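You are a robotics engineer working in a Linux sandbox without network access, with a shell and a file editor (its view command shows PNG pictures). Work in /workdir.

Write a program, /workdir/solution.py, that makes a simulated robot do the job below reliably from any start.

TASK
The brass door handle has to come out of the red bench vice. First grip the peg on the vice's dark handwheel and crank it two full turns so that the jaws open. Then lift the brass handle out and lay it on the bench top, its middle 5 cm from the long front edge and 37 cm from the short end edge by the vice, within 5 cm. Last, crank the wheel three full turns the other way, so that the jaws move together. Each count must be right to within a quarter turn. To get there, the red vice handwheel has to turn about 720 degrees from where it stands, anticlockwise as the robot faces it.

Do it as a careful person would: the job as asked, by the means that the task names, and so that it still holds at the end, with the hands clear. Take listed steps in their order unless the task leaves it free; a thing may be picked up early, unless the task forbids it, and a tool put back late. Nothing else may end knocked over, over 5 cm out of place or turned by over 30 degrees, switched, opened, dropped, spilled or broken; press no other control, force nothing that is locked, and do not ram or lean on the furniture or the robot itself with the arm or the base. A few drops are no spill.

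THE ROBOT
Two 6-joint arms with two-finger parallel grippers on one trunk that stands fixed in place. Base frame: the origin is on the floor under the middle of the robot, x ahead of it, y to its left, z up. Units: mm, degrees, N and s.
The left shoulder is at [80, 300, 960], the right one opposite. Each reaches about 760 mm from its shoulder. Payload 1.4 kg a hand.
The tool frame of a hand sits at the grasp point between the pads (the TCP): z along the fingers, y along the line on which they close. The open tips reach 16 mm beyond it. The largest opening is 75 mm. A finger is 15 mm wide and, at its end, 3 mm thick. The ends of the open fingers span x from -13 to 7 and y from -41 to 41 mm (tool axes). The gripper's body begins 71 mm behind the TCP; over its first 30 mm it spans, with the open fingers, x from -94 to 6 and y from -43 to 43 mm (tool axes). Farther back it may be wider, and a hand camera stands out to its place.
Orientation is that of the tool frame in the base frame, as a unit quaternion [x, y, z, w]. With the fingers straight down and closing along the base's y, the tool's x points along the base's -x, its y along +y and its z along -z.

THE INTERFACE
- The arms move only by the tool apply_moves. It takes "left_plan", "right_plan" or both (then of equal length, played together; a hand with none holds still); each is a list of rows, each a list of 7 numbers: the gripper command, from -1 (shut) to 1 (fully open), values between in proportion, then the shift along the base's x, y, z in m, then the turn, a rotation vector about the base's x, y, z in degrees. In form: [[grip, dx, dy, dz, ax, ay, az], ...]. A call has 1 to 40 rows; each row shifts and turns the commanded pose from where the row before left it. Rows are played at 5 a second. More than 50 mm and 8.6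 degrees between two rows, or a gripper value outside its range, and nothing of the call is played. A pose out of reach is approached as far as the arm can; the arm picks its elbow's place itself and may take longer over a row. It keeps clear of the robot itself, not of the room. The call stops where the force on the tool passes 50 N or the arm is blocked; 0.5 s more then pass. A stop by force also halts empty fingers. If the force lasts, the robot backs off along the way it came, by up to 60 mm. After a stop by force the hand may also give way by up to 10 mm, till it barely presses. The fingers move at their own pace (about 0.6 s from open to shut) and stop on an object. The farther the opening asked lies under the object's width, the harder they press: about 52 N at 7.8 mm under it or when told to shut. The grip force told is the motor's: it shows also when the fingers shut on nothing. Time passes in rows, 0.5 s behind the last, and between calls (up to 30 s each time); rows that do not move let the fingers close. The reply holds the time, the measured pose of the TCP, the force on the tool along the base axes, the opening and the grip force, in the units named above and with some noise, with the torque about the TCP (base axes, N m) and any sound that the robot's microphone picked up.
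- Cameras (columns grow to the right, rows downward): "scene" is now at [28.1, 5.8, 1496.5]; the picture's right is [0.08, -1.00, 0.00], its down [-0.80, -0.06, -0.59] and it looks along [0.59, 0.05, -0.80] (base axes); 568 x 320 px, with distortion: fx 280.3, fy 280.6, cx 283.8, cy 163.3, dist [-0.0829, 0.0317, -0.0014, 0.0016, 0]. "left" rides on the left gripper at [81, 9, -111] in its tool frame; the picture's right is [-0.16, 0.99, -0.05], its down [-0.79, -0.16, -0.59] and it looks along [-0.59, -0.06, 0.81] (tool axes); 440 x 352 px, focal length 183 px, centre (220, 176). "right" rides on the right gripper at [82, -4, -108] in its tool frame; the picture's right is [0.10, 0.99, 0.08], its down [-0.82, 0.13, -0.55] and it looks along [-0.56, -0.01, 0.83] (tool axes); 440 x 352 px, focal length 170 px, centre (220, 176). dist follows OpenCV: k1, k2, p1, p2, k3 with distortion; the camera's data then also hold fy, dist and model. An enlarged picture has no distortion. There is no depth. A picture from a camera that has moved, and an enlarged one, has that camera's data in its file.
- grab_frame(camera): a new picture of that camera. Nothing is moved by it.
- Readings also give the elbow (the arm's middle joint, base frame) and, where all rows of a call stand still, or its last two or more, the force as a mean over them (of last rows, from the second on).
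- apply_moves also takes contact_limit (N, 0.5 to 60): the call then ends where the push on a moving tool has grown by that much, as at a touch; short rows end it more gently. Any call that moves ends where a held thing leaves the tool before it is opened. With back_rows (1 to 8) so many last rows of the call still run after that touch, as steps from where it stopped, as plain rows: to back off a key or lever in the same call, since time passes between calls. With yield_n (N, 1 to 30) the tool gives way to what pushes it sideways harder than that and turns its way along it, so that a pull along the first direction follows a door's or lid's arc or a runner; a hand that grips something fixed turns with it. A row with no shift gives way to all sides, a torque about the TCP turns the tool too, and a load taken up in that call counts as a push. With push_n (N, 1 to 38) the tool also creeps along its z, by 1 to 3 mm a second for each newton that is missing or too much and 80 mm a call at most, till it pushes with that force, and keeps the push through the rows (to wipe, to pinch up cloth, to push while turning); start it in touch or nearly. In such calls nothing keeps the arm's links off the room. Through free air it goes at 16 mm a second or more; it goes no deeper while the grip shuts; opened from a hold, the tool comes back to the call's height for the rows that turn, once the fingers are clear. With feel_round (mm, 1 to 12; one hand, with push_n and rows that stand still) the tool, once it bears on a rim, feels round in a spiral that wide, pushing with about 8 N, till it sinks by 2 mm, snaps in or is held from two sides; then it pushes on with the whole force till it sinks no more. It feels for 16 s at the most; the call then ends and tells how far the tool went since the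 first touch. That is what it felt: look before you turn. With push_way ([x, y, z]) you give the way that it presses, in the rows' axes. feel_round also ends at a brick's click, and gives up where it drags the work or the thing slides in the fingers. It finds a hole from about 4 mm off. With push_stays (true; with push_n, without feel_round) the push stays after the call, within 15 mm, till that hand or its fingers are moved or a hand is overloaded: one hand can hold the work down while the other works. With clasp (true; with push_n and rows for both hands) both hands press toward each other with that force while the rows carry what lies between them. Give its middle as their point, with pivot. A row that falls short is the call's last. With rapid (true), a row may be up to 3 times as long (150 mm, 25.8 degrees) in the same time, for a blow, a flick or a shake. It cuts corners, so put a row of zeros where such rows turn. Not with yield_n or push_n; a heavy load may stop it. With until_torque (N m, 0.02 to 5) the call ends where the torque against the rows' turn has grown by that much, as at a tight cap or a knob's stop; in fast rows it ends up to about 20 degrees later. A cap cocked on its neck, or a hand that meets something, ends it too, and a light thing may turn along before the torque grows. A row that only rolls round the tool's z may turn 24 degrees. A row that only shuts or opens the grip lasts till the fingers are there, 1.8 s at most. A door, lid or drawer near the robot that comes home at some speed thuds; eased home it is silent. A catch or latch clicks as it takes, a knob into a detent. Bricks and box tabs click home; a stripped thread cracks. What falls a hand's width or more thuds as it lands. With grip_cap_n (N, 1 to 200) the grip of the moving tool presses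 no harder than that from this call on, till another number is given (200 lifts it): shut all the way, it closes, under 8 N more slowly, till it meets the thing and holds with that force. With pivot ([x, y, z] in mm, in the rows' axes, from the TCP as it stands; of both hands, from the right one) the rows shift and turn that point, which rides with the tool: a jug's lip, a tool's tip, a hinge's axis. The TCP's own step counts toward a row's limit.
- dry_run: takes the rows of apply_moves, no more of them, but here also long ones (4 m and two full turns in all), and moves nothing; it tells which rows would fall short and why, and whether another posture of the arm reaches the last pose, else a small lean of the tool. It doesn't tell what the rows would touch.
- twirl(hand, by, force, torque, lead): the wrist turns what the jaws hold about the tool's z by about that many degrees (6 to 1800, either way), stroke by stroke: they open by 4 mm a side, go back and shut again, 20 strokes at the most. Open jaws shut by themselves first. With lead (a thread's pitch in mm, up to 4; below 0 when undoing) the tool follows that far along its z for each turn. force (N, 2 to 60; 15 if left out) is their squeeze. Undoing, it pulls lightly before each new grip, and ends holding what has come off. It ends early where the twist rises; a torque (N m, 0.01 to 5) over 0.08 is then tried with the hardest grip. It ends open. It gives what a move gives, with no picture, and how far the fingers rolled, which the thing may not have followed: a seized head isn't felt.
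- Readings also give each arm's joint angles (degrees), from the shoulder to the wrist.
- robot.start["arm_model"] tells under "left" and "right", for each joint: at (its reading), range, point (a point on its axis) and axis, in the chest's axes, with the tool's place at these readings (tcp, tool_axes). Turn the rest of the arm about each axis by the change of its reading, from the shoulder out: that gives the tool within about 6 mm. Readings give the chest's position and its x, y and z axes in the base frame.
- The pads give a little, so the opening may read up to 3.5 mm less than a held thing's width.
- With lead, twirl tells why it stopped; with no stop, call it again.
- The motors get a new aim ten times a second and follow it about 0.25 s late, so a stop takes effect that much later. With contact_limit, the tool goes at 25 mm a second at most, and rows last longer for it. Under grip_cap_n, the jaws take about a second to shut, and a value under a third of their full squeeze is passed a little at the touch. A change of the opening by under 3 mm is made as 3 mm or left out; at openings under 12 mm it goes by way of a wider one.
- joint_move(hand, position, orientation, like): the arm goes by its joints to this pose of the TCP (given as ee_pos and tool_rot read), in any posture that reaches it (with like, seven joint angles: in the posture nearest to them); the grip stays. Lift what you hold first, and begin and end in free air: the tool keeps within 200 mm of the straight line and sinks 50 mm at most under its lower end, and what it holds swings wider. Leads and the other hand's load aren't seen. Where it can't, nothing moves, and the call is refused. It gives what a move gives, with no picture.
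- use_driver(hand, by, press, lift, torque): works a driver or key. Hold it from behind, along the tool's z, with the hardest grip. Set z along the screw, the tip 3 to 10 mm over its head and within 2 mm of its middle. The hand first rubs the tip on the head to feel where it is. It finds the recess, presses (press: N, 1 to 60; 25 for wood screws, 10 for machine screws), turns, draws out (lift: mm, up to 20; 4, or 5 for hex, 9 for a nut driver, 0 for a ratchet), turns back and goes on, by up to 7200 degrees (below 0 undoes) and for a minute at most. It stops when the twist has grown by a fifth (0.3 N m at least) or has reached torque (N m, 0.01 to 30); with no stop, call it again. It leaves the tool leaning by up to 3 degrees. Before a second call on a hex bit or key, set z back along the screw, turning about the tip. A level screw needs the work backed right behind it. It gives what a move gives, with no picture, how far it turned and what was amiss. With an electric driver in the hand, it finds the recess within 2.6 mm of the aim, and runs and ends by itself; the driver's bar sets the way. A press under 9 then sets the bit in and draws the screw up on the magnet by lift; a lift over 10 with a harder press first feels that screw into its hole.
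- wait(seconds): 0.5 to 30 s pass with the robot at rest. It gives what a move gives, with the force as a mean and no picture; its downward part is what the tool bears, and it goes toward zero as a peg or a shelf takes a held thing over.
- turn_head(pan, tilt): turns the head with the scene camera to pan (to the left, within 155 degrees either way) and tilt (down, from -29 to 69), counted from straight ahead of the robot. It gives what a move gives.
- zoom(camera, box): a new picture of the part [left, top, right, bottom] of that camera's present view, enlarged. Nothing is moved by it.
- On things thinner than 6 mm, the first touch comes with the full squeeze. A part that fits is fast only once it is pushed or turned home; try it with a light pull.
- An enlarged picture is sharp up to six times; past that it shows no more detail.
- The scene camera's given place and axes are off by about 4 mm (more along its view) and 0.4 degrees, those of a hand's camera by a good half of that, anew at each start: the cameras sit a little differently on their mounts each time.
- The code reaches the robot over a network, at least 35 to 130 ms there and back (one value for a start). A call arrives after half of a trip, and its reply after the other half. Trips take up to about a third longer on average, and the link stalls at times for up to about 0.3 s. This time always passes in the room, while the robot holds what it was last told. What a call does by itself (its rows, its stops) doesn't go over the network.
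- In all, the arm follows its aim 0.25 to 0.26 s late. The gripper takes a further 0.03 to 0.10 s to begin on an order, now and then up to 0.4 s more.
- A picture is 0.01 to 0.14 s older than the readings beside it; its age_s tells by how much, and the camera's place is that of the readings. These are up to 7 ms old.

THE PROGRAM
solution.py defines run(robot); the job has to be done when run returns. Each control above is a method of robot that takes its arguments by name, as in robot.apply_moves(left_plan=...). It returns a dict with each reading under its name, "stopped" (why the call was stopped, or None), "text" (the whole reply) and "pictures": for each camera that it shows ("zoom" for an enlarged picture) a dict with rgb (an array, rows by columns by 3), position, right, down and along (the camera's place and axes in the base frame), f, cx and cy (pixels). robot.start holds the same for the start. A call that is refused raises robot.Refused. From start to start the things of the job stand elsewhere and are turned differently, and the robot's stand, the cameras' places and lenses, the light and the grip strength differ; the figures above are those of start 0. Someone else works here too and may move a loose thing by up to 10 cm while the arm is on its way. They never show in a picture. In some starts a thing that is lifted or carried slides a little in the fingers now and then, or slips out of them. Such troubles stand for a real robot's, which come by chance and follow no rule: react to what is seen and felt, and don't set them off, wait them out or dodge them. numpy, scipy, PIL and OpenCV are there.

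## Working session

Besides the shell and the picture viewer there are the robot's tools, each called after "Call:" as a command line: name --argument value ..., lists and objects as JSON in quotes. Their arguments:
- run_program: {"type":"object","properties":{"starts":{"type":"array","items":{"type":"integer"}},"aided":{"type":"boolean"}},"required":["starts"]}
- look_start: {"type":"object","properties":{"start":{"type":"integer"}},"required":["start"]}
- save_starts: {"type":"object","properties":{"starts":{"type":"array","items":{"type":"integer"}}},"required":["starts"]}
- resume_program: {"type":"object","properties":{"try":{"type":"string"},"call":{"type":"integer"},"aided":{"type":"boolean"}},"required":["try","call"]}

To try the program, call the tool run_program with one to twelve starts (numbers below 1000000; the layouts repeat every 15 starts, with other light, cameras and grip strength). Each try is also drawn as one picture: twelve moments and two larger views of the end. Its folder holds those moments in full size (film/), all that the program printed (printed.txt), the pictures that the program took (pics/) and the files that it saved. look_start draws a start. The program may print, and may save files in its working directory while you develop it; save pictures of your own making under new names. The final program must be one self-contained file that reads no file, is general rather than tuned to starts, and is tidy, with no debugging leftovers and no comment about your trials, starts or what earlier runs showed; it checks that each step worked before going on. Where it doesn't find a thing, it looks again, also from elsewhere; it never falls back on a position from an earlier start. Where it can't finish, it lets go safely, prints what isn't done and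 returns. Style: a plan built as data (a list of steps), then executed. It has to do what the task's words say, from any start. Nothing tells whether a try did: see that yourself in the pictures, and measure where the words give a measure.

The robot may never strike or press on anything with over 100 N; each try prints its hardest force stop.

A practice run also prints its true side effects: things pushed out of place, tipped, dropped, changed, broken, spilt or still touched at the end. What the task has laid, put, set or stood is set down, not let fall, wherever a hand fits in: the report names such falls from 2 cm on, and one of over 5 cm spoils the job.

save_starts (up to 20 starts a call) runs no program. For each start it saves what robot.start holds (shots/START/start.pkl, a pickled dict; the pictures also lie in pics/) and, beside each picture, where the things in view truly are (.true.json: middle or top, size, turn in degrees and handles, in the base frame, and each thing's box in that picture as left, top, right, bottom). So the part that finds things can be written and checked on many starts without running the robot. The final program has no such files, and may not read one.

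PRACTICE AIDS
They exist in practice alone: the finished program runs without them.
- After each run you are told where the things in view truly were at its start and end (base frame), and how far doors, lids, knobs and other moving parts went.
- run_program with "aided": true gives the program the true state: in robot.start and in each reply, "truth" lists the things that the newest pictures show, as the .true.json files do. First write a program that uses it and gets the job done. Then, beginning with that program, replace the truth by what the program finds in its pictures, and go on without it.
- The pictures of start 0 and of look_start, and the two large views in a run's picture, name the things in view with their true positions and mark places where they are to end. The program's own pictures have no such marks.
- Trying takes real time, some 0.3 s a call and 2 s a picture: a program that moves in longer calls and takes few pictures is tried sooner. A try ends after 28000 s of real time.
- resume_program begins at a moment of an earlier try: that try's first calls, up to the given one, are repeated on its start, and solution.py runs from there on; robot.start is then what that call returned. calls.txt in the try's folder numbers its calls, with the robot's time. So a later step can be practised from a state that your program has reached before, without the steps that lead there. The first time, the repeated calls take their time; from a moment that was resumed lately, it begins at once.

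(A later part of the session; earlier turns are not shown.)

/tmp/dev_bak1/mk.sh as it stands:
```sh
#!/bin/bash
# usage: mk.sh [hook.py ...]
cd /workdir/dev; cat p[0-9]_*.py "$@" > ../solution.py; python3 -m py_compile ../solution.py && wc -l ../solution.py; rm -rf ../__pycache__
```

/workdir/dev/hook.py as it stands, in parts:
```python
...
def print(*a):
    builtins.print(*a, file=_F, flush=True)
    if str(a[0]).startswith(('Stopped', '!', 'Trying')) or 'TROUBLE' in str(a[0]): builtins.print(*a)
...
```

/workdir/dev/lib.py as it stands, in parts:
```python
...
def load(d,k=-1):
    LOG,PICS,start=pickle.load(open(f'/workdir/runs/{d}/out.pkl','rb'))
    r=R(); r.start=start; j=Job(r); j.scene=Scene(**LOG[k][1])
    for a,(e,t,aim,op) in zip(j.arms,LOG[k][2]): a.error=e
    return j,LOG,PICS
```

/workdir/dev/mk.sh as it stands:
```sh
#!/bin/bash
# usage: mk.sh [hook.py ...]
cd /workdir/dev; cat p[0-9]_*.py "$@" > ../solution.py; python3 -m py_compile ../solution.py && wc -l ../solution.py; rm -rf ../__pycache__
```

Call:
run_program --starts '[200,201,202,203,204,205,206,207,208,209]' --aided false

```text
start 200: the program ran to its end; ended at 375 s after 191 calls; force stops 0; side effects: none; picture: runs/025_start200/film.png
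truly, at the start (base frame, mm): red vice handwheel middle [563.0, 124.0, 954.0], turned to 1740.0 degrees (shut 0.0, open 3600.0); brass door handle middle [673.0, 118.0, 961.0], turned 84.0 degrees; red vice jaw middle [663.0, 119.0, 969.0], slid to 29.6 (shut 0.0, open 61.0); screwdrivers drawer middle [683.0, -573.0, 752.0], slid to -0.0 (shut 0.0, open 347.0); spanners drawer middle [739.0, -51.0, 752.0], slid to 0.0 (shut 0.0, open 347.0)
truly, at the end (base frame, mm): red vice handwheel middle [569.0, 125.0, 956.0], turned to 1404.1 degrees (shut 0.0, open 3600.0); brass door handle middle [652.0, -82.0, 907.0], turned 84.0 degrees; main bench top [943.0, -864.0, 890.0], turned -96.0 degrees
truly, parts that move: red vice handwheel turns from 0 (shut) to 3600 (open) degrees: 1740 at the start, 1404.1 to 2437.1 on the way, 1404.1 at the end; red vice jaw slides from 0 (shut) to 61 (open) mm: 29.6 at the start, 23.9 to 41.4 on the way, 23.9 at the end; screwdrivers drawer slides from 0 (shut) to 347 (open) mm: -0 at the start, -0 to -0 on the way, -0 at the end; spanners drawer slides from 0 (shut) to 347 (open) mm: 0 at the start, 0 to 0 on the way, 0 at the end; second skate wheel bearing slides from 0 (shut) to 7 (open) mm: 0 at the start, 0 to 0 on the way, 0 at the end
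Done: find the vice
Done: survey the vice, the handle and the bench
Done: measure their size and distance
Done: crank the jaws open by two turns
Done: lay the handle on the bench
Done: crank the jaws together by three turns
Done: see that the handle still lies in its place

start 201: the program ran to its end; ended at 341 s after 155 calls; force stops 0; side effects: none; picture: runs/025_start201/film.png
truly, at the start (base frame, mm): red vice handwheel middle [644.0, 3.0, 947.0], turned to 1740.0 degrees (shut 0.0, open 3600.0); brass door handle middle [718.0, -74.0, 954.0], turned 42.0 degrees; screwdrivers drawer middle [270.0, -582.0, 749.0], slid to 0.0 (shut 0.0, open 340.0); spanners drawer middle [655.0, -241.0, 749.0], slid to 0.0 (shut 0.0, open 340.0); skate wheel middle [585.0, -554.0, 896.0], turned 13.0 degrees; second skate wheel bearing middle [585.0, -554.0, 911.0], slid to 0.0 (shut 0.0, open 7.0); skate wheel middle [670.0, -485.0, 896.0], turned 85.0 degrees; skate wheel bearing middle [670.0, -485.0, 911.0], slid to 0.0 (shut 0.0, open 7.0)
truly, at the end (base frame, mm): red vice handwheel middle [648.0, -1.0, 947.0], turned to 1388.2 degrees (shut 0.0, open 3600.0); brass door handle middle [558.0, -197.0, 901.0], turned 42.0 degrees; main bench top [265.0, -965.0, 884.0], turned -138.0 degrees; second skate wheel bearing middle [585.0, -554.0, 911.0], slid to 0.0 (shut 0.0, open 7.0); skate wheel middle [585.0, -554.0, 896.0], turned 13.0 degrees; screwdrivers drawer middle [270.0, -582.0, 749.0], slid to 0.0 (shut 0.0, open 340.0); large bicycle sprocket middle [469.0, -744.0, 891.0], turned 42.0 degrees; small bicycle sprocket middle [389.0, -788.0, 891.0], turned 42.0 degrees; skate wheel bearing middle [670.0, -485.0, 911.0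], slid to 0.0 (shut 0.0, open 7.0); skate wheel middle [670.0, -485.0, 896.0], turned 85.0 degrees; rechargeable cell middle [236.0, -849.0, 895.0], turned -138.0 degrees; alkaline cell middle [257.0, -873.0, 895.0], turned -138.0 degrees; cell tray middle [220.0, -884.0, 891.0], turned -138.0 degrees; oak batten middle [739.0, -418.0, 919.0], turned 170.0 degrees
truly, parts that move: red vice handwheel turns from 0 (shut) to 3600 (open) degrees: 1740 at the start, 1388.2 to 2455.4 on the way, 1388.2 at the end; screwdrivers drawer slides from 0 (shut) to 340 (open) mm: 0 at the start, 0 to 0 on the way, 0 at the end; spanners drawer slides from 0 (shut) to 340 (open) mm: 0 at the start, 0 to 0 on the way, 0 at the end; second skate wheel bearing slides from 0 (shut) to 7 (open) mm: 0 at the start, 0 to 0 on the way, 0 at the end; skate wheel bearing slides from 0 (shut) to 7 (open) mm: 0 at the start, 0 to 0 on the way, 0 at the end; red vice jaw slides from 0 (shut) to 60 (open) mm: 29 at the start, 23.1 to 40.9 on the way, 23.1 at the end
Done: find the vice
Done: survey the vice, the handle and the bench
Done: measure their size and distance
Done: crank the jaws open by two turns
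Trying again: the handle slipped out of the fingers
Trying again: the right hand's camera did not make out what it was to grip
Done: lay the handle on the bench
Done: crank the jaws together by three turns
Done: see that the handle still lies in its place

start 202: the program ran to its end; ended at 272 s after 123 calls; force stops 0; side effects: none; picture: runs/025_start202/film.png
truly, at the start (base frame, mm): red vice handwheel middle [625.0, 58.0, 953.0], turned to 1740.0 degrees (shut 0.0, open 3600.0); brass door handle middle [711.0, -4.0, 960.0], turned 51.0 degrees; screwdrivers drawer middle [357.0, -583.0, 755.0], slid to 0.0 (shut 0.0, open 340.0); spanners drawer middle [678.0, -180.0, 755.0], slid to 0.0 (shut 0.0, open 340.0); skate wheel middle [663.0, -505.0, 902.0], turned 57.0 degrees; second skate wheel bearing middle [663.0, -505.0, 917.0], slid to 0.0 (shut 0.0, open 7.0); red vice jaw middle [704.0, 1.0, 967.0], slid to 29.0 (shut 0.0, open 60.0); skate wheel middle [735.0, -432.0, 902.0], turned 0.0 degrees
truly, at the end (base frame, mm): red vice handwheel middle [629.0, 54.0, 952.0], turned to 1377.1 degrees (shut 0.0, open 3600.0); brass door handle middle [589.0, -175.0, 905.0], turned 49.0 degrees; main bench top [419.0, -961.0, 890.0], turned -129.0 degrees; screwdrivers drawer middle [357.0, -583.0, 755.0], slid to 0.0 (shut 0.0, open 340.0); second skate wheel bearing middle [663.0, -505.0, 917.0], slid to 0.0 (shut 0.0, open 7.0); skate wheel middle [663.0, -505.0, 902.0], turned 57.0 degrees; small bicycle sprocket middle [511.0, -765.0, 897.0], turned 51.0 degrees; large bicycle sprocket middle [582.0, -707.0, 897.0], turned 51.0 degrees; rechargeable cell middle [370.0, -852.0, 901.0], turned -129.0 degrees; alkaline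 cell middle [395.0, -871.0, 901.0], turned -129.0 degrees; skate wheel bearing middle [735.0, -432.0, 917.0], slid to 0.0 (shut 0.0, open 7.0); cell tray middle [361.0, -889.0, 897.0], turned -129.0 degrees; skate wheel middle [735.0, -432.0, 902.0], turned 0.0 degrees; rechargeable cell middle [327.0, -906.0, 901.0], turned -129.0 degrees
truly, parts that move: red vice handwheel turns from 0 (shut) to 3600 (open) degrees: 1740 at the start, 1377.1 to 2458.7 on the way, 1377.1 at the end; screwdrivers drawer slides from 0 (shut) to 340 (open) mm: 0 at the start, 0 to 0 on the way, 0 at the end; spanners drawer slides from 0 (shut) to 340 (open) mm: 0 at the start, 0 to 0 on the way, 0 at the end; second skate wheel bearing slides from 0 (shut) to 7 (open) mm: 0 at the start, 0 to 0 on the way, 0 at the end; red vice jaw slides from 0 (shut) to 60 (open) mm: 29 at the start, 23 to 41 on the way, 23 at the end; skate wheel bearing slides from 0 (shut) to 7 (open) mm: 0 at the start, 0 to 0 on the way, 0 at the end
Done: find the vice
Done: survey the vice, the handle and the bench
Done: measure their size and distance
Done: crank the jaws open by two turns
Done: lay the handle on the bench
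Done: crank the jaws together by three turns
Done: see that the handle still lies in its place

start 203: the program ran to its end; ended at 306 s after 153 calls; force stops 0; side effects: none; picture: runs/025_start203/film.png
truly, at the start (base frame, mm): red vice handwheel middle [645.0, -11.0, 966.0], turned to 1740.0 degrees (shut 0.0, open 3600.0); brass door handle middle [721.0, -88.0, 974.0], turned 42.0 degrees; spanners drawer middle [659.0, -258.0, 765.0], slid to 0.0 (shut 0.0, open 346.0); screwdrivers drawer middle [270.0, -610.0, 765.0], slid to 0.0 (shut 0.0, open 346.0)
truly, at the end (base frame, mm): red vice handwheel middle [649.0, -15.0, 967.0], turned to 1388.4 degrees (shut 0.0, open 3600.0); brass door handle middle [569.0, -218.0, 920.0], turned 47.0 degrees; main bench top [270.0, -1000.0, 903.0], turned -138.0 degrees; screwdrivers drawer middle [270.0, -610.0, 765.0], slid to 0.0 (shut 0.0, open 346.0); second skate wheel bearing middle [607.0, -584.0, 930.0], slid to 0.0 (shut 0.0, open 7.0); skate wheel middle [607.0, -584.0, 915.0], turned 92.0 degrees; large bicycle sprocket middle [476.0, -772.0, 910.0], turned 42.0 degrees; small bicycle sprocket middle [394.0, -819.0, 910.0], turned 42.0 degrees; skate wheel bearing middle [673.0, -510.0, 930.0], slid to 0.0 (shut 0.0, open 7.0); skate wheel middle [673.0, -510.0, 915.0], turned 9.0 degrees; rechargeable cell middle [239.0, -882.0, 914.0], turned -138.0 degrees; alkaline cell middle [261.0, -907.0, 914.0], turned -138.0 degrees; cell tray middle [223.0, -918.0, 910.0], turned -138.0 degrees
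truly, parts that move: red vice handwheel turns from 0 (shut) to 3600 (open) degrees: 1740 at the start, 1388.4 to 2433.1 on the way, 1388.4 at the end; spanners drawer slides from 0 (shut) to 346 (open) mm: 0 at the start, 0 to 0 on the way, 0 at the end; screwdrivers drawer slides from 0 (shut) to 346 (open) mm: 0 at the start, 0 to 0 on the way, 0 at the end; second skate wheel bearing slides from 0 (shut) to 7 (open) mm: 0 at the start, 0 to 0 on the way, 0 at the end; red vice jaw slides from 0 (shut) to 61 (open) mm: 29.5 at the start, 23.6 to 41.3 on the way, 23.6 at the end; skate wheel bearing slides from 0 (shut) to 7 (open) mm: 0 at the start, 0 to 0 on the way, 0 at the end
Done: find the vice
Done: survey the vice, the handle and the bench
Done: measure their size and distance
Done: crank the jaws open by two turns
Done: lay the handle on the bench
Done: crank the jaws together by three turns
Done: see that the handle still lies in its place

start 204: the program ran to its end; ended at 271 s after 126 calls; force stops 0; side effects: none; picture: runs/025_start204/film.png
truly, at the start (base frame, mm): red vice handwheel middle [612.0, 22.0, 958.0], turned to 1740.0 degrees (shut 0.0, open 3600.0); brass door handle middle [696.0, -50.0, 966.0], turned 47.0 degrees; spanners drawer middle [646.0, -225.0, 756.0], slid to 0.0 (shut 0.0, open 347.0); screwdrivers drawer middle [285.0, -607.0, 756.0], slid to 0.0 (shut 0.0, open 347.0); skate wheel middle [607.0, -541.0, 906.0], turned 14.0 degrees; second skate wheel bearing middle [607.0, -541.0, 922.0], slid to 0.0 (shut 0.0, open 7.0); red vice jaw middle [688.0, -43.0, 973.0], slid to 29.6 (shut 0.0, open 61.0); skate wheel middle [689.0, -466.0, 906.0], turned 92.0 degrees; skate wheel bearing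 middle [689.0, -466.0, 922.0], slid to 0.0 (shut 0.0, open 7.0)
truly, at the end (base frame, mm): red vice handwheel middle [617.0, 18.0, 959.0], turned to 1386.6 degrees (shut 0.0, open 3600.0); brass door handle middle [554.0, -186.0, 912.0], turned 46.0 degrees; main bench top [315.0, -997.0, 894.0], turned -133.0 degrees; second skate wheel bearing middle [607.0, -541.0, 922.0], slid to 0.0 (shut 0.0, open 7.0); skate wheel middle [607.0, -541.0, 906.0], turned 14.0 degrees; screwdrivers drawer middle [285.0, -607.0, 756.0], slid to 0.0 (shut 0.0, open 347.0); large bicycle sprocket middle [503.0, -753.0, 902.0], turned 47.0 degrees; small bicycle sprocket middle [425.0, -806.0, 902.0], turned 47.0 degrees; skate wheel bearing middle [689.0, -466.0, 922.0], slid to 0.0 (shut 0.0, open 7.0); skate wheel middle [689.0, -466.0, 906.0], turned 92.0 degrees; rechargeable cell middle [275.0, -882.0, 905.0], turned -133.0 degrees
truly, parts that move: red vice handwheel turns from 0 (shut) to 3600 (open) degrees: 1740 at the start, 1386.6 to 2449.8 on the way, 1386.6 at the end; spanners drawer slides from 0 (shut) to 347 (open) mm: 0 at the start, 0 to 0 on the way, 0 at the end; screwdrivers drawer slides from 0 (shut) to 347 (open) mm: 0 at the start, 0 to 0 on the way, 0 at the end; second skate wheel bearing slides from 0 (shut) to 7 (open) mm: 0 at the start, 0 to 0 on the way, 0 at the end; red vice jaw slides from 0 (shut) to 61 (open) mm: 29.6 at the start, 23.6 to 41.7 on the way, 23.6 at the end; skate wheel bearing slides from 0 (shut) to 7 (open) mm: 0 at the start, 0 to 0 on the way, 0 at the end
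Done: find the vice
Done: survey the vice, the handle and the bench
Done: measure their size and distance
Done: crank the jaws open by two turns
Done: lay the handle on the bench
Done: crank the jaws together by three turns
Done: see that the handle still lies in its place

start 205: the program ran to its end; ended at 294 s after 135 calls; force stops 0; side effects: none; picture: runs/025_start205/film.png
truly, at the start (base frame, mm): red vice handwheel middle [565.0, 71.0, 955.0], turned to 1740.0 degrees (shut 0.0, open 3600.0); brass door handle middle [676.0, 71.0, 962.0], turned 87.0 degrees; main bench top [1003.0, -895.0, 891.0], turned -93.0 degrees; red vice jaw middle [665.0, 71.0, 969.0], slid to 29.6 (shut 0.0, open 61.0); spanners drawer middle [751.0, -94.0, 753.0], slid to 0.0 (shut 0.0, open 347.0)
truly, at the end (base frame, mm): red vice handwheel middle [571.0, 72.0, 955.0], turned to 1390.4 degrees (shut 0.0, open 3600.0); brass door handle middle [675.0, -134.0, 905.0], turned 84.0 degrees; main bench top [1003.0, -895.0, 891.0], turned -93.0 degrees
truly, parts that move: red vice handwheel turns from 0 (shut) to 3600 (open) degrees: 1740 at the start, 1390.4 to 2453 on the way, 1390.4 at the end; red vice jaw slides from 0 (shut) to 61 (open) mm: 29.6 at the start, 23.7 to 41.7 on the way, 23.7 at the end; spanners drawer slides from 0 (shut) to 347 (open) mm: 0 at the start, 0 to 0 on the way, 0 at the end; screwdrivers drawer slides from 0 (shut) to 347 (open) mm: 0 at the start, 0 to 0 on the way, 0 at the end
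Done: find the vice
Done: survey the vice, the handle and the bench
Done: measure their size and distance
Done: crank the jaws open by two turns
Done: lay the handle on the bench
Done: crank the jaws together by three turns
Done: see that the handle still lies in its place

start 206: the program ran to its end; ended at 268 s after 118 calls; force stops 0; side effects: none; picture: runs/025_start206/film.png
truly, at the start (base frame, mm): red vice handwheel middle [598.0, 45.0, 948.0], turned to 1740.0 degrees (shut 0.0, open 3600.0); brass door handle middle [681.0, -25.0, 955.0], turned 47.0 degrees; main bench top [316.0, -955.0, 885.0], turned -133.0 degrees; screwdrivers drawer middle [283.0, -574.0, 750.0], slid to 0.0 (shut 0.0, open 340.0); spanners drawer middle [633.0, -196.0, 750.0], slid to 0.0 (shut 0.0, open 340.0); skate wheel middle [595.0, -519.0, 897.0], turned 115.0 degrees; second skate wheel bearing middle [595.0, -519.0, 912.0], slid to 0.0 (shut 0.0, open 7.0); red vice jaw middle [673.0, -18.0, 962.0], slid to 29.0 (shut 0.0, open 60.0); oak batten middle [730.0, -313.0, 920.0], turned -122.0 degrees; skate wheel middle [690.0, -448.0, 897.0], turned -2.0 degrees; skate wheel bearing middle [690.0, -448.0, 912.0], slid to 0.0 (shut 0.0, open 7.0)
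truly, at the end (base frame, mm): red vice handwheel middle [602.0, 41.0, 948.0], turned to 1379.8 degrees (shut 0.0, open 3600.0); brass door handle middle [543.0, -169.0, 902.0], turned 51.0 degrees; main bench top [316.0, -955.0, 885.0], turned -133.0 degrees; second skate wheel bearing middle [595.0, -519.0, 912.0], slid to 0.0 (shut 0.0, open 7.0); skate wheel middle [595.0, -519.0, 897.0], turned 115.0 degrees; screwdrivers drawer middle [283.0, -574.0, 750.0], slid to 0.0 (shut 0.0, open 340.0); large bicycle sprocket middle [498.0, -715.0, 893.0], turned 47.0 degrees; small bicycle sprocket middle [422.0, -767.0, 893.0], turned 47.0 degrees; rechargeable cell middle [276.0, -843.0, 896.0], turned -133.0 degrees; skate wheel bearing middle [690.0, -448.0, 912.0], slid to 0.0 (shut 0.0, open 7.0); skate wheel middle [690.0, -448.0, 897.0], turned -2.0 degrees; alkaline cell middle [299.0, -865.0, 896.0], turned -133.0 degrees; cell tray middle [264.0, -880.0, 892.0], turned -133.0 degrees; rechargeable cell middle [228.0, -894.0, 896.0], turned -133.0 degrees
truly, parts that move: red vice handwheel turns from 0 (shut) to 3600 (open) degrees: 1740 at the start, 1379.8 to 2457.6 on the way, 1379.8 at the end; screwdrivers drawer slides from 0 (shut) to 340 (open) mm: 0 at the start, 0 to 0 on the way, 0 at the end; spanners drawer slides from 0 (shut) to 340 (open) mm: 0 at the start, 0 to 0 on the way, 0 at the end; second skate wheel bearing slides from 0 (shut) to 7 (open) mm: 0 at the start, 0 to 0 on the way, 0 at the end; red vice jaw slides from 0 (shut) to 60 (open) mm: 29 at the start, 23 to 41 on the way, 23 at the end; skate wheel bearing slides from 0 (shut) to 7 (open) mm: 0 at the start, 0 to 0 on the way, 0 at the end
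Done: find the vice
Done: survey the vice, the handle and the bench
Done: measure their size and distance
Done: crank the jaws open by two turns
Done: lay the handle on the bench
Done: crank the jaws together by three turns
Done: see that the handle still lies in its place

start 207: the program ran to its end; ended at 277 s after 126 calls; force stops 0; side effects: none; picture: runs/025_start207/film.png
truly, at the start (base frame, mm): red vice handwheel middle [609.0, -79.0, 939.0], turned to 1740.0 degrees (shut 0.0, open 3600.0); brass door handle middle [680.0, -161.0, 946.0], turned 38.0 degrees; spanners drawer middle [608.0, -323.0, 741.0], slid to 0.0 (shut 0.0, open 340.0); screwdrivers drawer middle [204.0, -643.0, 741.0], slid to 0.0 (shut 0.0, open 340.0); red vice jaw middle [674.0, -153.0, 953.0], slid to 29.0 (shut 0.0, open 60.0); skate wheel middle [608.0, -572.0, 888.0], turned 5.0 degrees; skate wheel bearing middle [608.0, -572.0, 903.0], slid to 0.0 (shut 0.0, open 7.0)
truly, at the end (base frame, mm): red vice handwheel middle [613.0, -84.0, 939.0], turned to 1380.8 degrees (shut 0.0, open 3600.0); brass door handle middle [514.0, -282.0, 893.0], turned 41.0 degrees; main bench top [178.0, -1025.0, 876.0], turned -142.0 degrees; second skate wheel bearing middle [521.0, -624.0, 903.0], slid to 0.0 (shut 0.0, open 7.0); skate wheel middle [521.0, -624.0, 888.0], turned 108.0 degrees; screwdrivers drawer middle [204.0, -643.0, 741.0], slid to 0.0 (shut 0.0, open 340.0); skate wheel bearing middle [608.0, -572.0, 903.0], slid to 0.0 (shut 0.0, open 7.0); large bicycle sprocket middle [394.0, -815.0, 883.0], turned 38.0 degrees; skate wheel middle [608.0, -572.0, 888.0], turned 5.0 degrees; small bicycle sprocket middle [311.0, -855.0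, 883.0], turned 38.0 degrees; rechargeable cell middle [155.0, -907.0, 887.0], turned -142.0 degrees
truly, parts that move: red vice handwheel turns from 0 (shut) to 3600 (open) degrees: 1740 at the start, 1380.8 to 2457.6 on the way, 1380.8 at the end; spanners drawer slides from 0 (shut) to 340 (open) mm: 0 at the start, 0 to 0 on the way, 0 at the end; screwdrivers drawer slides from 0 (shut) to 340 (open) mm: 0 at the start, 0 to 0 on the way, 0 at the end; red vice jaw slides from 0 (shut) to 60 (open) mm: 29 at the start, 23 to 41 on the way, 23 at the end; skate wheel bearing slides from 0 (shut) to 7 (open) mm: 0 at the start, 0 to 0 on the way, 0 at the end; second skate wheel bearing slides from 0 (shut) to 7 (open) mm: 0 at the start, 0 to 0 on the way, 0 at the end
Done: find the vice
Done: survey the vice, the handle and the bench
Done: measure their size and distance
Done: crank the jaws open by two turns
Done: lay the handle on the bench
Done: crank the jaws together by three turns
Done: see that the handle still lies in its place

start 208: the program ran to its end; ended at 287 s after 135 calls; force stops 0; side effects: none; picture: runs/025_start208/film.png
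truly, at the start (base frame, mm): red vice handwheel middle [620.0, -45.0, 935.0], turned to 1740.0 degrees (shut 0.0, open 3600.0); brass door handle middle [691.0, -126.0, 942.0], turned 39.0 degrees; spanners drawer middle [618.0, -288.0, 737.0], slid to 0.0 (shut 0.0, open 340.0); red vice jaw middle [684.0, -118.0, 949.0], slid to 29.0 (shut 0.0, open 60.0); oak batten middle [726.0, -396.0, 907.0], turned -158.0 degrees; skate wheel middle [637.0, -543.0, 884.0], turned 84.0 degrees; screwdrivers drawer middle [215.0, -609.0, 737.0], slid to 0.0 (shut 0.0, open 340.0)
truly, at the end (base frame, mm): red vice handwheel middle [623.0, -49.0, 935.0], turned to 1381.6 degrees (shut 0.0, open 3600.0); brass door handle middle [524.0, -255.0, 889.0], turned 44.0 degrees; main bench top [191.0, -991.0, 872.0], turned -141.0 degrees; second skate wheel bearing middle [546.0, -606.0, 899.0], slid to 0.0 (shut 0.0, open 7.0); skate wheel middle [546.0, -606.0, 884.0], turned 41.0 degrees; large bicycle sprocket middle [407.0, -781.0, 880.0], turned 39.0 degrees; screwdrivers drawer middle [215.0, -609.0, 737.0], slid to 0.0 (shut 0.0, open 340.0); small bicycle sprocket middle [324.0, -821.0, 880.0], turned 39.0 degrees; skate wheel bearing middle [637.0, -543.0, 899.0], slid to 0.0 (shut 0.0, open 7.0); skate wheel middle [637.0, -543.0, 884.0], turned 84.0 degrees; rechargeable cell middle [168.0, -874.0, 883.0], turned -141.0 degrees; alkaline cell middle [187.0, -899.0, 883.0], turned -141.0 degrees
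truly, parts that move: red vice handwheel turns from 0 (shut) to 3600 (open) degrees: 1740 at the start, 1381.6 to 2456.8 on the way, 1381.6 at the end; spanners drawer slides from 0 (shut) to 340 (open) mm: 0 at the start, 0 to 0 on the way, 0 at the end; red vice jaw slides from 0 (shut) to 60 (open) mm: 29 at the start, 23 to 40.9 on the way, 23 at the end; screwdrivers drawer slides from 0 (shut) to 340 (open) mm: 0 at the start, 0 to 0 on the way, 0 at the end; arbor press ram slides from 0 (shut) to 60 (open) mm: 0 at the start, 0 to 0 on the way, 0 at the end; skate wheel bearing slides from 0 (shut) to 7 (open) mm: 0 at the start, 0 to 0 on the way, 0 at the end; second skate wheel bearing slides from 0 (shut) to 7 (open) mm: 0 at the start, 0 to 0 on the way, 0 at the end
Done: find the vice
Done: survey the vice, the handle and the bench
Done: measure their size and distance
Done: crank the jaws open by two turns
Done: lay the handle on the bench
Done: crank the jaws together by three turns
Done: see that the handle still lies in its place

start 209: the program ran to its end; ended at 359 s after 181 calls; force stops 0; side effects: none; picture: runs/025_start209/film.png
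truly, at the start (base frame, mm): red vice handwheel middle [376.0, 514.0, 936.0], turned to 1788.0 degrees (shut 0.0, open 3600.0); brass door handle middle [484.0, 513.0, 941.0], turned 89.0 degrees; main bench top [828.0, -426.0, 871.0], turned -91.0 degrees; red vice jaw middle [473.0, 513.0, 948.0], slid to 29.8 (shut 0.0, open 60.0); screwdrivers drawer middle [550.0, -162.0, 736.0], slid to 0.0 (shut 0.0, open 340.0); rechargeable cell middle [723.0, -368.0, 882.0], turned -91.0 degrees; rechargeable cell middle [721.0, -438.0, 882.0], turned -91.0 degrees; cell tray middle [738.0, -404.0, 878.0], turned -91.0 degrees
truly, at the end (base frame, mm): red vice handwheel middle [382.0, 514.0, 937.0], turned to 1432.7 degrees (shut 0.0, open 3600.0); brass door handle middle [468.0, 315.0, 888.0], turned 91.0 degrees; main bench top [828.0, -426.0, 871.0], turned -91.0 degrees; red vice jaw middle [479.0, 513.0, 948.0], slid to 23.9 (shut 0.0, open 60.0); tapes drawer middle [538.0, -677.0, 736.0], slid to 0.0 (shut 0.0, open 340.0); rechargeable cell middle [721.0, -438.0, 882.0], turned -91.0 degrees; cell tester slide middle [719.0, -613.0, 910.0], slid to -0.0 (shut 0.0, open 9.0); screwdriver bit middle [671.0, -762.0, 1081.0], turned to -0.0 degrees (shut 0.0, open 360.0); rechargeable cell middle [723.0, -368.0, 882.0], turned -91.0 degrees
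truly, parts that move: red vice handwheel turns from 0 (shut) to 3600 (open) degrees: 1788 at the start, 1432.7 to 2502.5 on the way, 1432.7 at the end; red vice jaw slides from 0 (shut) to 60 (open) mm: 29.8 at the start, 23.9 to 41.7 on the way, 23.9 at the end; screwdrivers drawer slides from 0 (shut) to 340 (open) mm: 0 at the start, 0 to 0 on the way, 0 at the end; tapes drawer slides from 0 (shut) to 340 (open) mm: 0 at the start, 0 to 0 on the way, 0 at the end; cell tester slide slides from 0 (shut) to 9 (open) mm: -0 at the start, -0 to -0 on the way, -0 at the end; spanners drawer slides from 0 (shut) to 340 (open) mm: 0 at the start, 0 to 0 on the way, 0 at the end; skate wheel bearing slides from 0 (shut) to 7 (open) mm: 0 at the start, 0 to 0 on the way, 0 at the end; second skate wheel bearing slides from 0 (shut) to 7 (open) mm: 0 at the start, 0 to 0 on the way, 0 at the end
Done: find the vice
Done: survey the vice, the handle and the bench
Done: measure their size and distance
Done: crank the jaws open by two turns
Done: lay the handle on the bench
Done: crank the jaws together by three turns
Done: see that the handle still lies in its place
```

```bash
cd /workdir && ls runs/025_start200 runs/025_start200/pics | head -50; python3 - <<'E'
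import json,glob
seen={}
for f in glob.glob('/workdir/shots/*/pics/*.true.json'):
    st=int(f.split('/')[3]); d=json.load(open(f))
    L=d if isinstance(d,list) else d.get('things',d)
    for t in L:
        if 'bench' in t['name'] and 'main' in t['name']:
            seen[st]=t
for k in sorted(seen): print(k,k%15,{a:b for a,b in seen[k].items() if a!='box'})
E
```

```text
runs/025_start200:
calls.txt
film
film.png
pics
printed.txt
solution.py

runs/025_start200/pics:
000_left.json
000_left.png
000_right.json
000_right.png
000_scene.json
000_scene.png
002_scene.json
002_scene.png
003_zoom.json
003_zoom.png
007_zoom.json
007_zoom.png
008_zoom.json
008_zoom.png
012_zoom.json
012_zoom.png
017_zoom.json
017_zoom.png
020_zoom.json
020_zoom.png
024_zoom.json
024_zoom.png
059_zoom.json
059_zoom.png
063_zoom.json
063_zoom.png
075_zoom.json
075_zoom.png
076_zoom.json
076_zoom.png
080_zoom.json
080_zoom.png
128_scene.json
128_scene.png
129_zoom.json
129_zoom.png
131_scene.json
131_scene.png
132_zoom.json
132_zoom.png
135_zoom.json
0 0 {'name': 'main bench', 'top': [1091.0, -810.0, 882.0], 'size': [2180.0, 840.0], 'yaw': -86.0}
2 2 {'name': 'main bench', 'top': [308.0, -980.0, 881.0], 'size': [2180.0, 840.0], 'yaw': -136.0}
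3 3 {'name': 'main bench', 'top': [350.0, -957.0, 899.0], 'size': [2224.0, 857.0], 'yaw': -131.0}
5 5 {'name': 'main bench', 'top': [943.0, -864.0, 890.0], 'size': [2222.0, 856.0], 'yaw': -96.0}
7 7 {'name': 'main bench', 'top': [419.0, -961.0, 890.0], 'size': [2180.0, 840.0], 'yaw': -129.0}
8 8 {'name': 'main bench', 'top': [270.0, -1000.0, 903.0], 'size': [2219.0, 855.0], 'yaw': -138.0}
9 9 {'name': 'main bench', 'top': [315.0, -997.0, 894.0], 'size': [2226.0, 858.0], 'yaw': -133.0}
10 10 {'name': 'main bench', 'top': [1003.0, -895.0, 891.0], 'size': [2226.0, 858.0], 'yaw': -93.0}
12 12 {'name': 'main bench', 'top': [178.0, -1025.0, 876.0], 'size': [2180.0, 840.0], 'yaw': -142.0}
13 13 {'name': 'main bench', 'top': [191.0, -991.0, 872.0], 'size': [2180.0, 840.0], 'yaw': -141.0}
15 0 {'name': 'main bench', 'top': [1091.0, -810.0, 882.0], 'size': [2180.0, 840.0], 'yaw': -86.0}
17 2 {'name': 'main bench', 'top': [308.0, -980.0, 881.0], 'size': [2180.0, 840.0], 'yaw': -136.0}
19 4 {'name': 'main bench', 'top': [307.0, -985.0, 902.0], 'size': [2218.0, 855.0], 'yaw': -136.0}
100 10 {'name': 'main bench', 'top': [1003.0, -895.0, 891.0], 'size': [2226.0, 858.0], 'yaw': -93.0}
105 0 {'name': 'main bench', 'top': [1091.0, -810.0, 882.0], 'size': [2180.0, 840.0], 'yaw': -86.0}
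106 1 {'name': 'main bench', 'top': [254.0, -995.0, 879.0], 'size': [2180.0, 840.0], 'yaw': -138.0}
112 7 {'name': 'main bench', 'top': [419.0, -961.0, 890.0], 'size': [2180.0, 840.0], 'yaw': -129.0}
113 8 {'name': 'main bench', 'top': [270.0, -1000.0, 903.0], 'size': [2219.0, 855.0], 'yaw': -138.0}
120 0 {'name': 'main bench', 'top': [1091.0, -810.0, 882.0], 'size': [2180.0, 840.0], 'yaw': -86.0}
```

View /workdir/runs/025_start201/film.png

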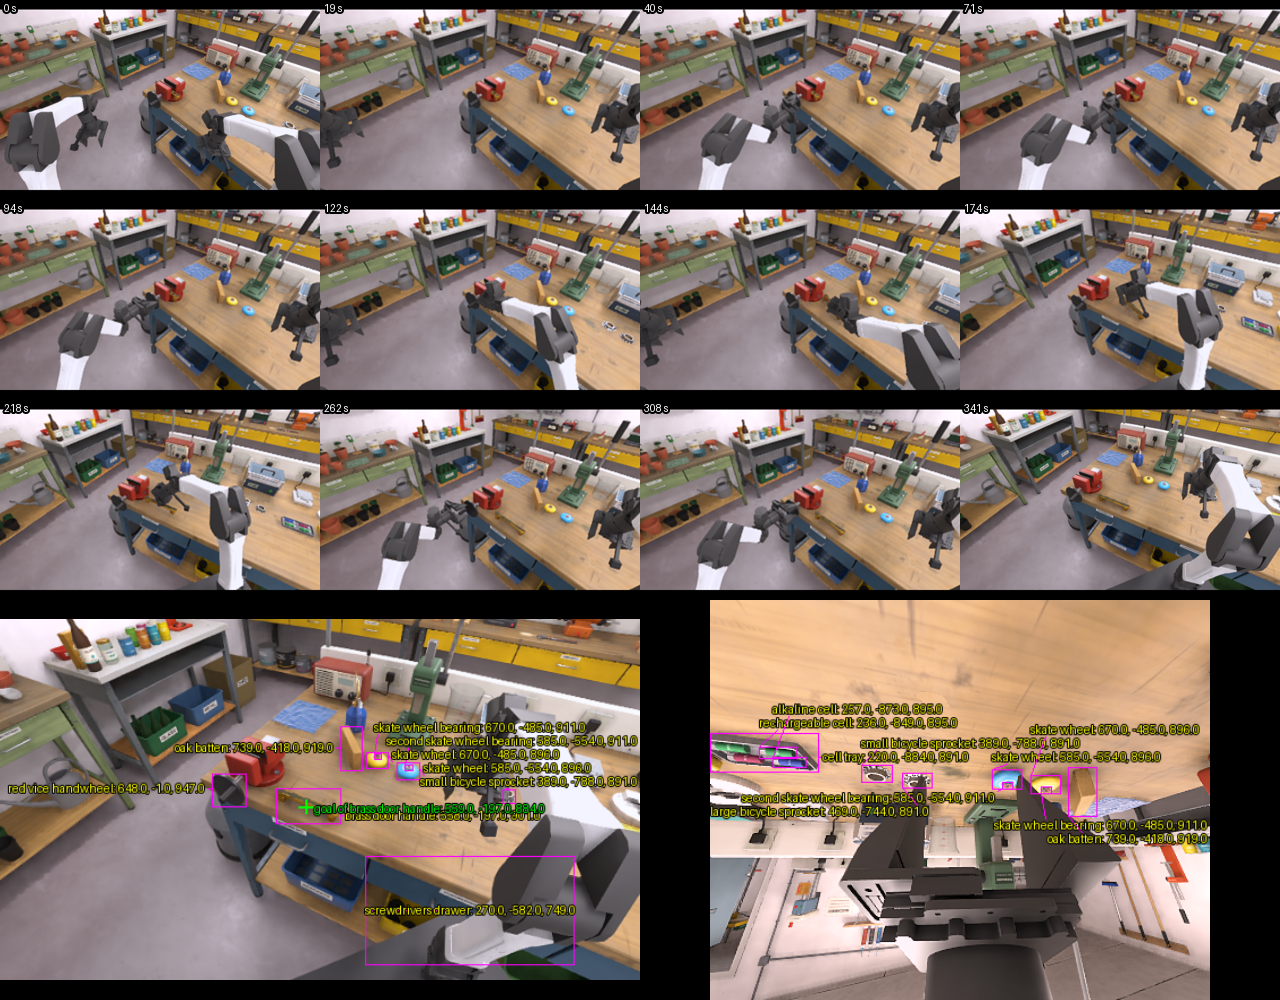

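```bash
cd /workdir/dev && cat > chk.py <<'E'
import numpy as np
SIZE={3:(2224,857),4:(2218,855),5:(2222,856),8:(2219,855),9:(2226,858),10:(2226,858)}
def chk(st,h,b,yaw,w):
    L,W=SIZE.get(st%15,(2180,840))
    out=[]
    for dy in (-.5,0,.5):
        a=np.radians(yaw+dy); ex=np.array([np.cos(a),np.sin(a)]); ey=np.array([-ex[1],ex[0]])
        d=np.array(h[:2])-b[:2]
        out.append((d@ex+L/2,d@ey+W/2))
    e,f=out[1]
    print(st,'end %.0f front %.0f off %.0f (worst with yaw rounding %.0f) dz %d'%(e,f,np.hypot(e-370,f-50),max(np.hypot(e-370,f-50) for e,f in out),h[2]-b[2]),'open err %.0f close err %.0f'%(w[1]-w[0]-720,w[1]-w[2]-1080))
if __name__=='__main__':
    chk(200,(652,-82,907),(943,-864,890),-96,(1740,2437.1,1404.1))
    chk(201,(558,-197,901),(265,-965,884),-138,(1740,2455.4,1388.2))
    chk(202,(589,-175,905),(419,-961,890),-129,(1740,2458.7,1377.1))
    chk(203,(569,-218,920),(270,-1000,903),-138,(1740,2433.1,1388.4))
    chk(204,(554,-186,912),(315,-997,894),-133,(1740,2449.8,1386.6))
    chk(205,(675,-134,905),(1003,-895,891),-93,(1740,2453,1390.4))
    chk(206,(543,-169,902),(316,-955,885),-133,(1740,2457.6,1379.8))
    chk(207,(514,-282,893),(178,-1025,876),-142,(1740,2457.6,1380.8))
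    chk(208,(524,-255,889),(191,-991,872),-141,(1740,2456.8,1381.6))
    chk(209,(468,315,888),(828,-426,871),-91,(1788,2502.5,1432.7))
E
python3 chk.py; cat ../runs/025_start200/calls.txt | cut -c1-110 | sed -n 50,135p
```

```text
200 end 364 front 57 off 9 (worst with yaw rounding 16) dz 17 open err -23 close err -47
201 end 358 front 45 off 13 (worst with yaw rounding 15) dz 17 open err -5 close err -13
202 end 372 front 57 off 8 (worst with yaw rounding 14) dz 15 open err -1 close err 2
203 end 364 front 46 off 7 (worst with yaw rounding 10) dz 17 open err -27 close err -35
204 end 357 front 51 off 13 (worst with yaw rounding 18) dz 18 open err -10 close err -17
205 end 370 front 62 off 12 (worst with yaw rounding 18) dz 14 open err -7 close err -17
206 end 360 front 50 off 10 (worst with yaw rounding 14) dz 17 open err -2 close err -2
207 end 368 front 41 off 9 (worst with yaw rounding 15) dz 17 open err -2 close err -3
208 end 368 front 58 off 8 (worst with yaw rounding 15) dz 17 open err -3 close err -5
209 end 355 front 47 off 15 (worst with yaw rounding 18) dz 17 open err -6 close err -10
50 114.2 s apply_moves
51 115.2 s apply_moves
52 115.9 s apply_moves
53 117.5 s apply_moves
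54 119.9 s apply_moves
55 121.4 s apply_moves
56 124.0 s apply_moves
57 128.4 s apply_moves
58 128.5 s zoom
59 128.7 s zoom
60 142.8 s apply_moves
61 143.8 s wait
62 143.9 s zoom
63 145.7 s apply_moves
64 146.5 s apply_moves
65 148.0 s apply_moves
66 148.8 s apply_moves
67 150.4 s apply_moves
68 151.6 s apply_moves
69 152.3 s apply_moves
70 153.1 s apply_moves
71 154.3 s apply_moves
72 155.0 s apply_moves
73 155.8 s apply_moves
74 156.7 s apply_moves
75 157.5 s apply_moves
76 158.7 s apply_moves
77 159.7 s apply_moves
78 160.5 s apply_moves
79 161.3 s apply_moves
80 162.3 s apply_moves
81 163.0 s apply_moves
82 163.8 s apply_moves
83 164.6 s apply_moves
84 165.3 s apply_moves
85 166.9 s apply_moves
86 167.7 s apply_moves
87 168.4 s apply_moves
88 169.2 s apply_moves
89 170.0 s apply_moves
90 171.5 s apply_moves
91 172.5 s apply_moves
92 173.3 s apply_moves
93 175.5 s apply_moves
94 176.5 s apply_moves
95 177.3 s apply_moves
96 178.5 s apply_moves
97 179.4 s apply_moves
98 180.4 s apply_moves
99 181.4 s apply_moves
100 182.3 s apply_moves
101 183.7 s apply_moves
102 186.3 s apply_moves
103 190.3 s apply_moves
104 191.5 s turn_head
105 191.7 s grab_frame
106 191.7 s zoom
107 196.3 s turn_head
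108 196.4 s grab_frame
109 196.5 s zoom
110 201.0 s apply_moves
111 202.1 s wait
112 202.2 s zoom
113 203.8 s apply_moves
114 204.5 s apply_moves
115 206.7 s apply_moves
116 210.0 s apply_moves
117 210.7 s apply_moves
118 212.3 s apply_moves
119 217.9 s apply_moves
120 219.4 s apply_moves
121 224.3 s apply_moves
122 225.1 s apply_moves
123 226.6 s apply_moves
124 232.2 s apply_moves
125 233.8 s apply_moves
126 239.4 s apply_moves
127 240.2 s apply_moves
128 240.9 s apply_moves
129 242.5 s apply_moves
130 248.1 s apply_moves
131 249.6 s apply_moves
132 254.7 s apply_moves
133 255.4 s apply_moves
134 256.4 s apply_moves
135 257.4 s apply_moves
```

```bash
cd /workdir/runs && for s in 200 209 203; do echo == $s; awk '{printf "%s:%s ", $1, substr($4,1,1)} END{print ""}' 025_start$s/calls.txt | sed -E 's/[0-9]+:a /./g'; done; sed -n 1,60p 025_start209/calls.txt | awk '{printf "%s ", $2}'; echo; sed -n 110,191p 025_start200/calls.txt | awk '{printf "%s%s ", $2, substr($4,1,1)}'; cat ../dev/mont.py; ls 025_start201/pics/*.png | xargs -n1 basename | tr '\n' ' '
```

```text
== 200
1:t 2:g 3:z ..6:z 7:z .9:w 10:z ..13:w 14:z .16:z .18:w 19:z .........................45:z .47:w 48:z .........58:z 59:z .61:w 62:z .........................................104:t 105:g 106:z 107:t 108:g 109:z .111:w 112:z ...........................140:z .142:w 143:z .........................169:z .171:w 172:z ...............188:z 189:t 190:g 191:z 
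== 209
1:z ..4:t 5:g 6:z 7:z .9:w 10:z ..13:w 14:z .16:z .18:w 19:z .........................................61:z 62:z .64:w 65:z .............................95:t 96:g 97:z 98:t 99:g 100:z .102:w 103:z ..............................134:z .136:w 137:z ...........................165:z .167:w 168:z .........178:z 179:t 180:g 181:z 
== 203
1:t 2:g 3:z ..6:z 7:z .9:w 10:z ..13:w 14:z .16:z .18:w 19:z .........................45:z 46:z .48:w 49:z ..............................80:t 81:g 82:z 83:t 84:g 85:z .87:w 88:z .........................................130:z .132:w 133:z ................150:z 151:t 152:g 153:z 
0.1 3.3 6.1 7.3 7.4 7.5 7.8 10.7 11.8 11.8 15.0 22.3 23.4 23.5 31.3 31.4 34.3 35.4 35.5 37.3 38.1 40.1 42.7 44.3 48.3 50.1 54.2 54.9 56.5 60.8 62.5 66.0 66.8 68.4 71.9 73.4 77.3 79.3 82.8 84.8 88.9 89.7 91.2 94.8 96.4 99.0 99.8 101.6 105.3 106.9 109.6 111.2 113.4 115.0 117.6 119.2 121.8 123.3 125.9 128.5 
201.0a 202.1w 202.2z 203.8a 204.5a 206.7a 210.0a 210.7a 212.3a 217.9a 219.4a 224.3a 225.1a 226.6a 232.2a 233.8a 239.4a 240.2a 240.9a 242.5a 248.1a 249.6a 254.7a 255.4a 256.4a 257.4a 259.1a 260.8a 263.4a 267.3a 267.4z 272.0a 273.1w 273.1z 274.6a 275.4a 277.7a 280.4a 281.1a 282.7a 288.1a 289.6a 294.6a 295.4a 297.0a 302.4a 304.0a 309.8a 310.6a 312.1a 317.5a 319.1a 323.5a 324.3a 325.8a 327.4a 328.9a 331.5a 335.5a 335.6z 339.7a 340.8w 340.9z 342.9a 343.7a 345.9a 346.9a 347.6a 349.2a 353.0a 354.6a 358.1a 358.9a 361.1a 364.8a 366.4a 369.0a 373.4a 373.4z 374.9t 374.9g 375.0z import sys
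from PIL import Image
def mont(files,out,cols=3,scale=1):
    ims=[Image.open(f).convert('RGB') if isinstance(f,str) else Image.fromarray(f) for f in files]
    w=max(i.width for i in ims); h=max(i.height for i in ims)
    rows=(len(ims)+cols-1)//cols
    M=Image.new('RGB',(w*cols,h*rows))
    for k,i in enumerate(ims): M.paste(i,((k%cols)*w,(k//cols)*h))
    if scale!=1: M=M.resize((int(M.width*scale),int(M.height*scale)),Image.LANCZOS)
    M.save(out)
if __name__=='__main__':
    mont(sys.argv[4:],sys.argv[1],int(sys.argv[2]),float(sys.argv[3]))
000_left.png 000_right.png 000_scene.png 001_zoom.png 005_zoom.png 006_zoom.png 010_zoom.png 016_zoom.png 018_zoom.png 022_zoom.png 057_zoom.png 058_zoom.png 062_zoom.png 099_scene.png 100_zoom.png 101_zoom.png 105_zoom.png 108_zoom.png 110_zoom.png 111_zoom.png 116_zoom.png 136_zoom.png 138_scene.png 139_zoom.png 142_zoom.png 183_zoom.png 185_scene.png 186_zoom.png 
```

View /workdir/runs/025_start200/film.png

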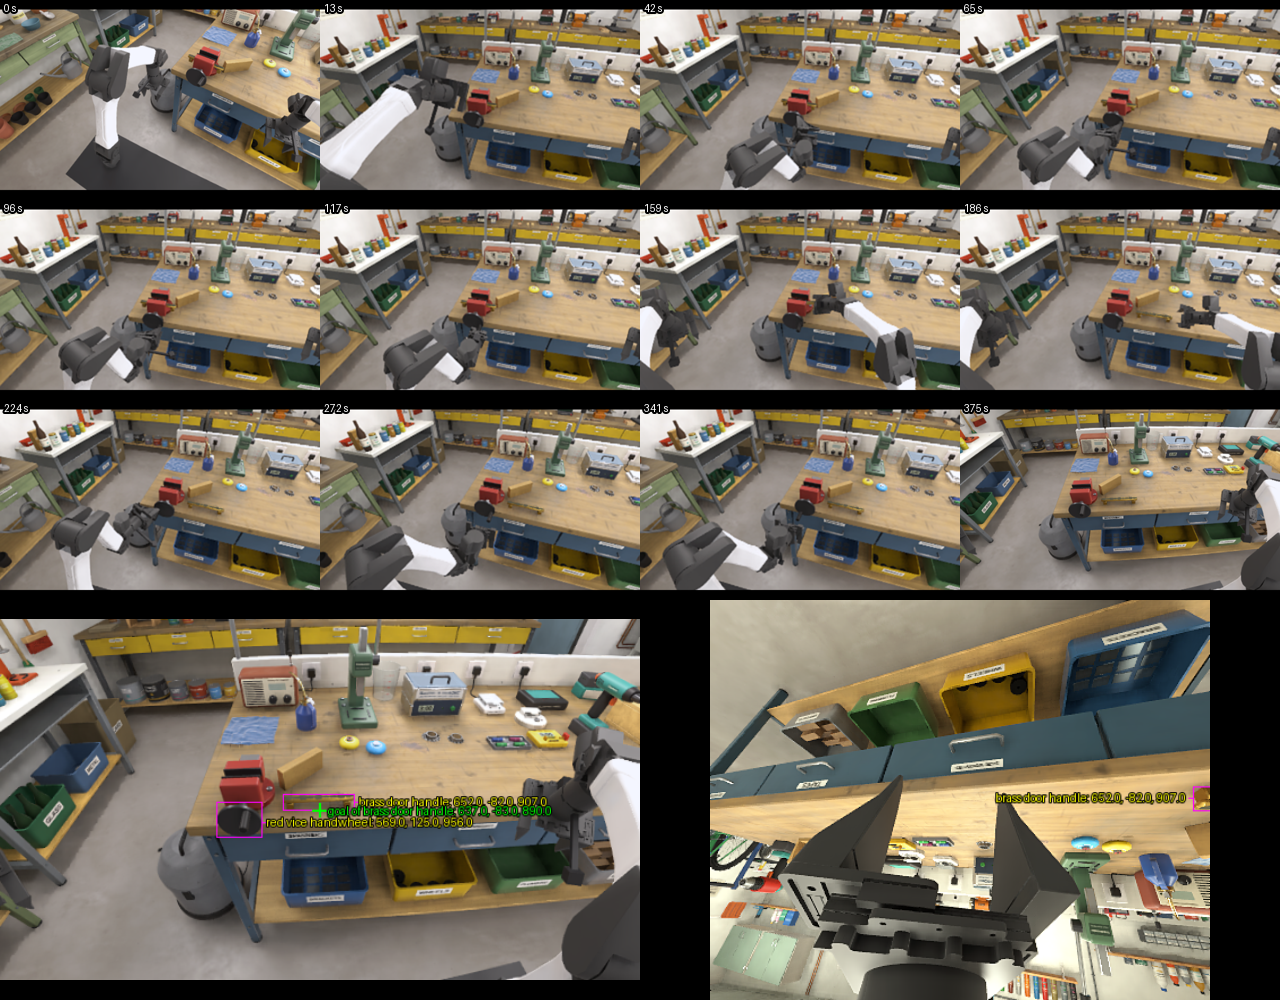

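```bash
cd /workdir/dev && ./mk.sh hook.py; cat lg.sh; python3 mont.py /tmp/m.png 3 0.6 ../runs/025_start201/pics/{100,101,105,108,111,116}_zoom.png
```

```text
1480 ../solution.py
#!/bin/bash
# handle part of a log
sed -n '/Done: crank the jaws open/,/Done: lay/p' /workdir/runs/$1/log.txt | sed -E 's/ +/ /g; s/\[ /[/g; s/cpu.*fe -?[0-9]+ -?[0-9]+//; s/ q\[[^]]*\]//' | cut -c1-${2:-200}
```

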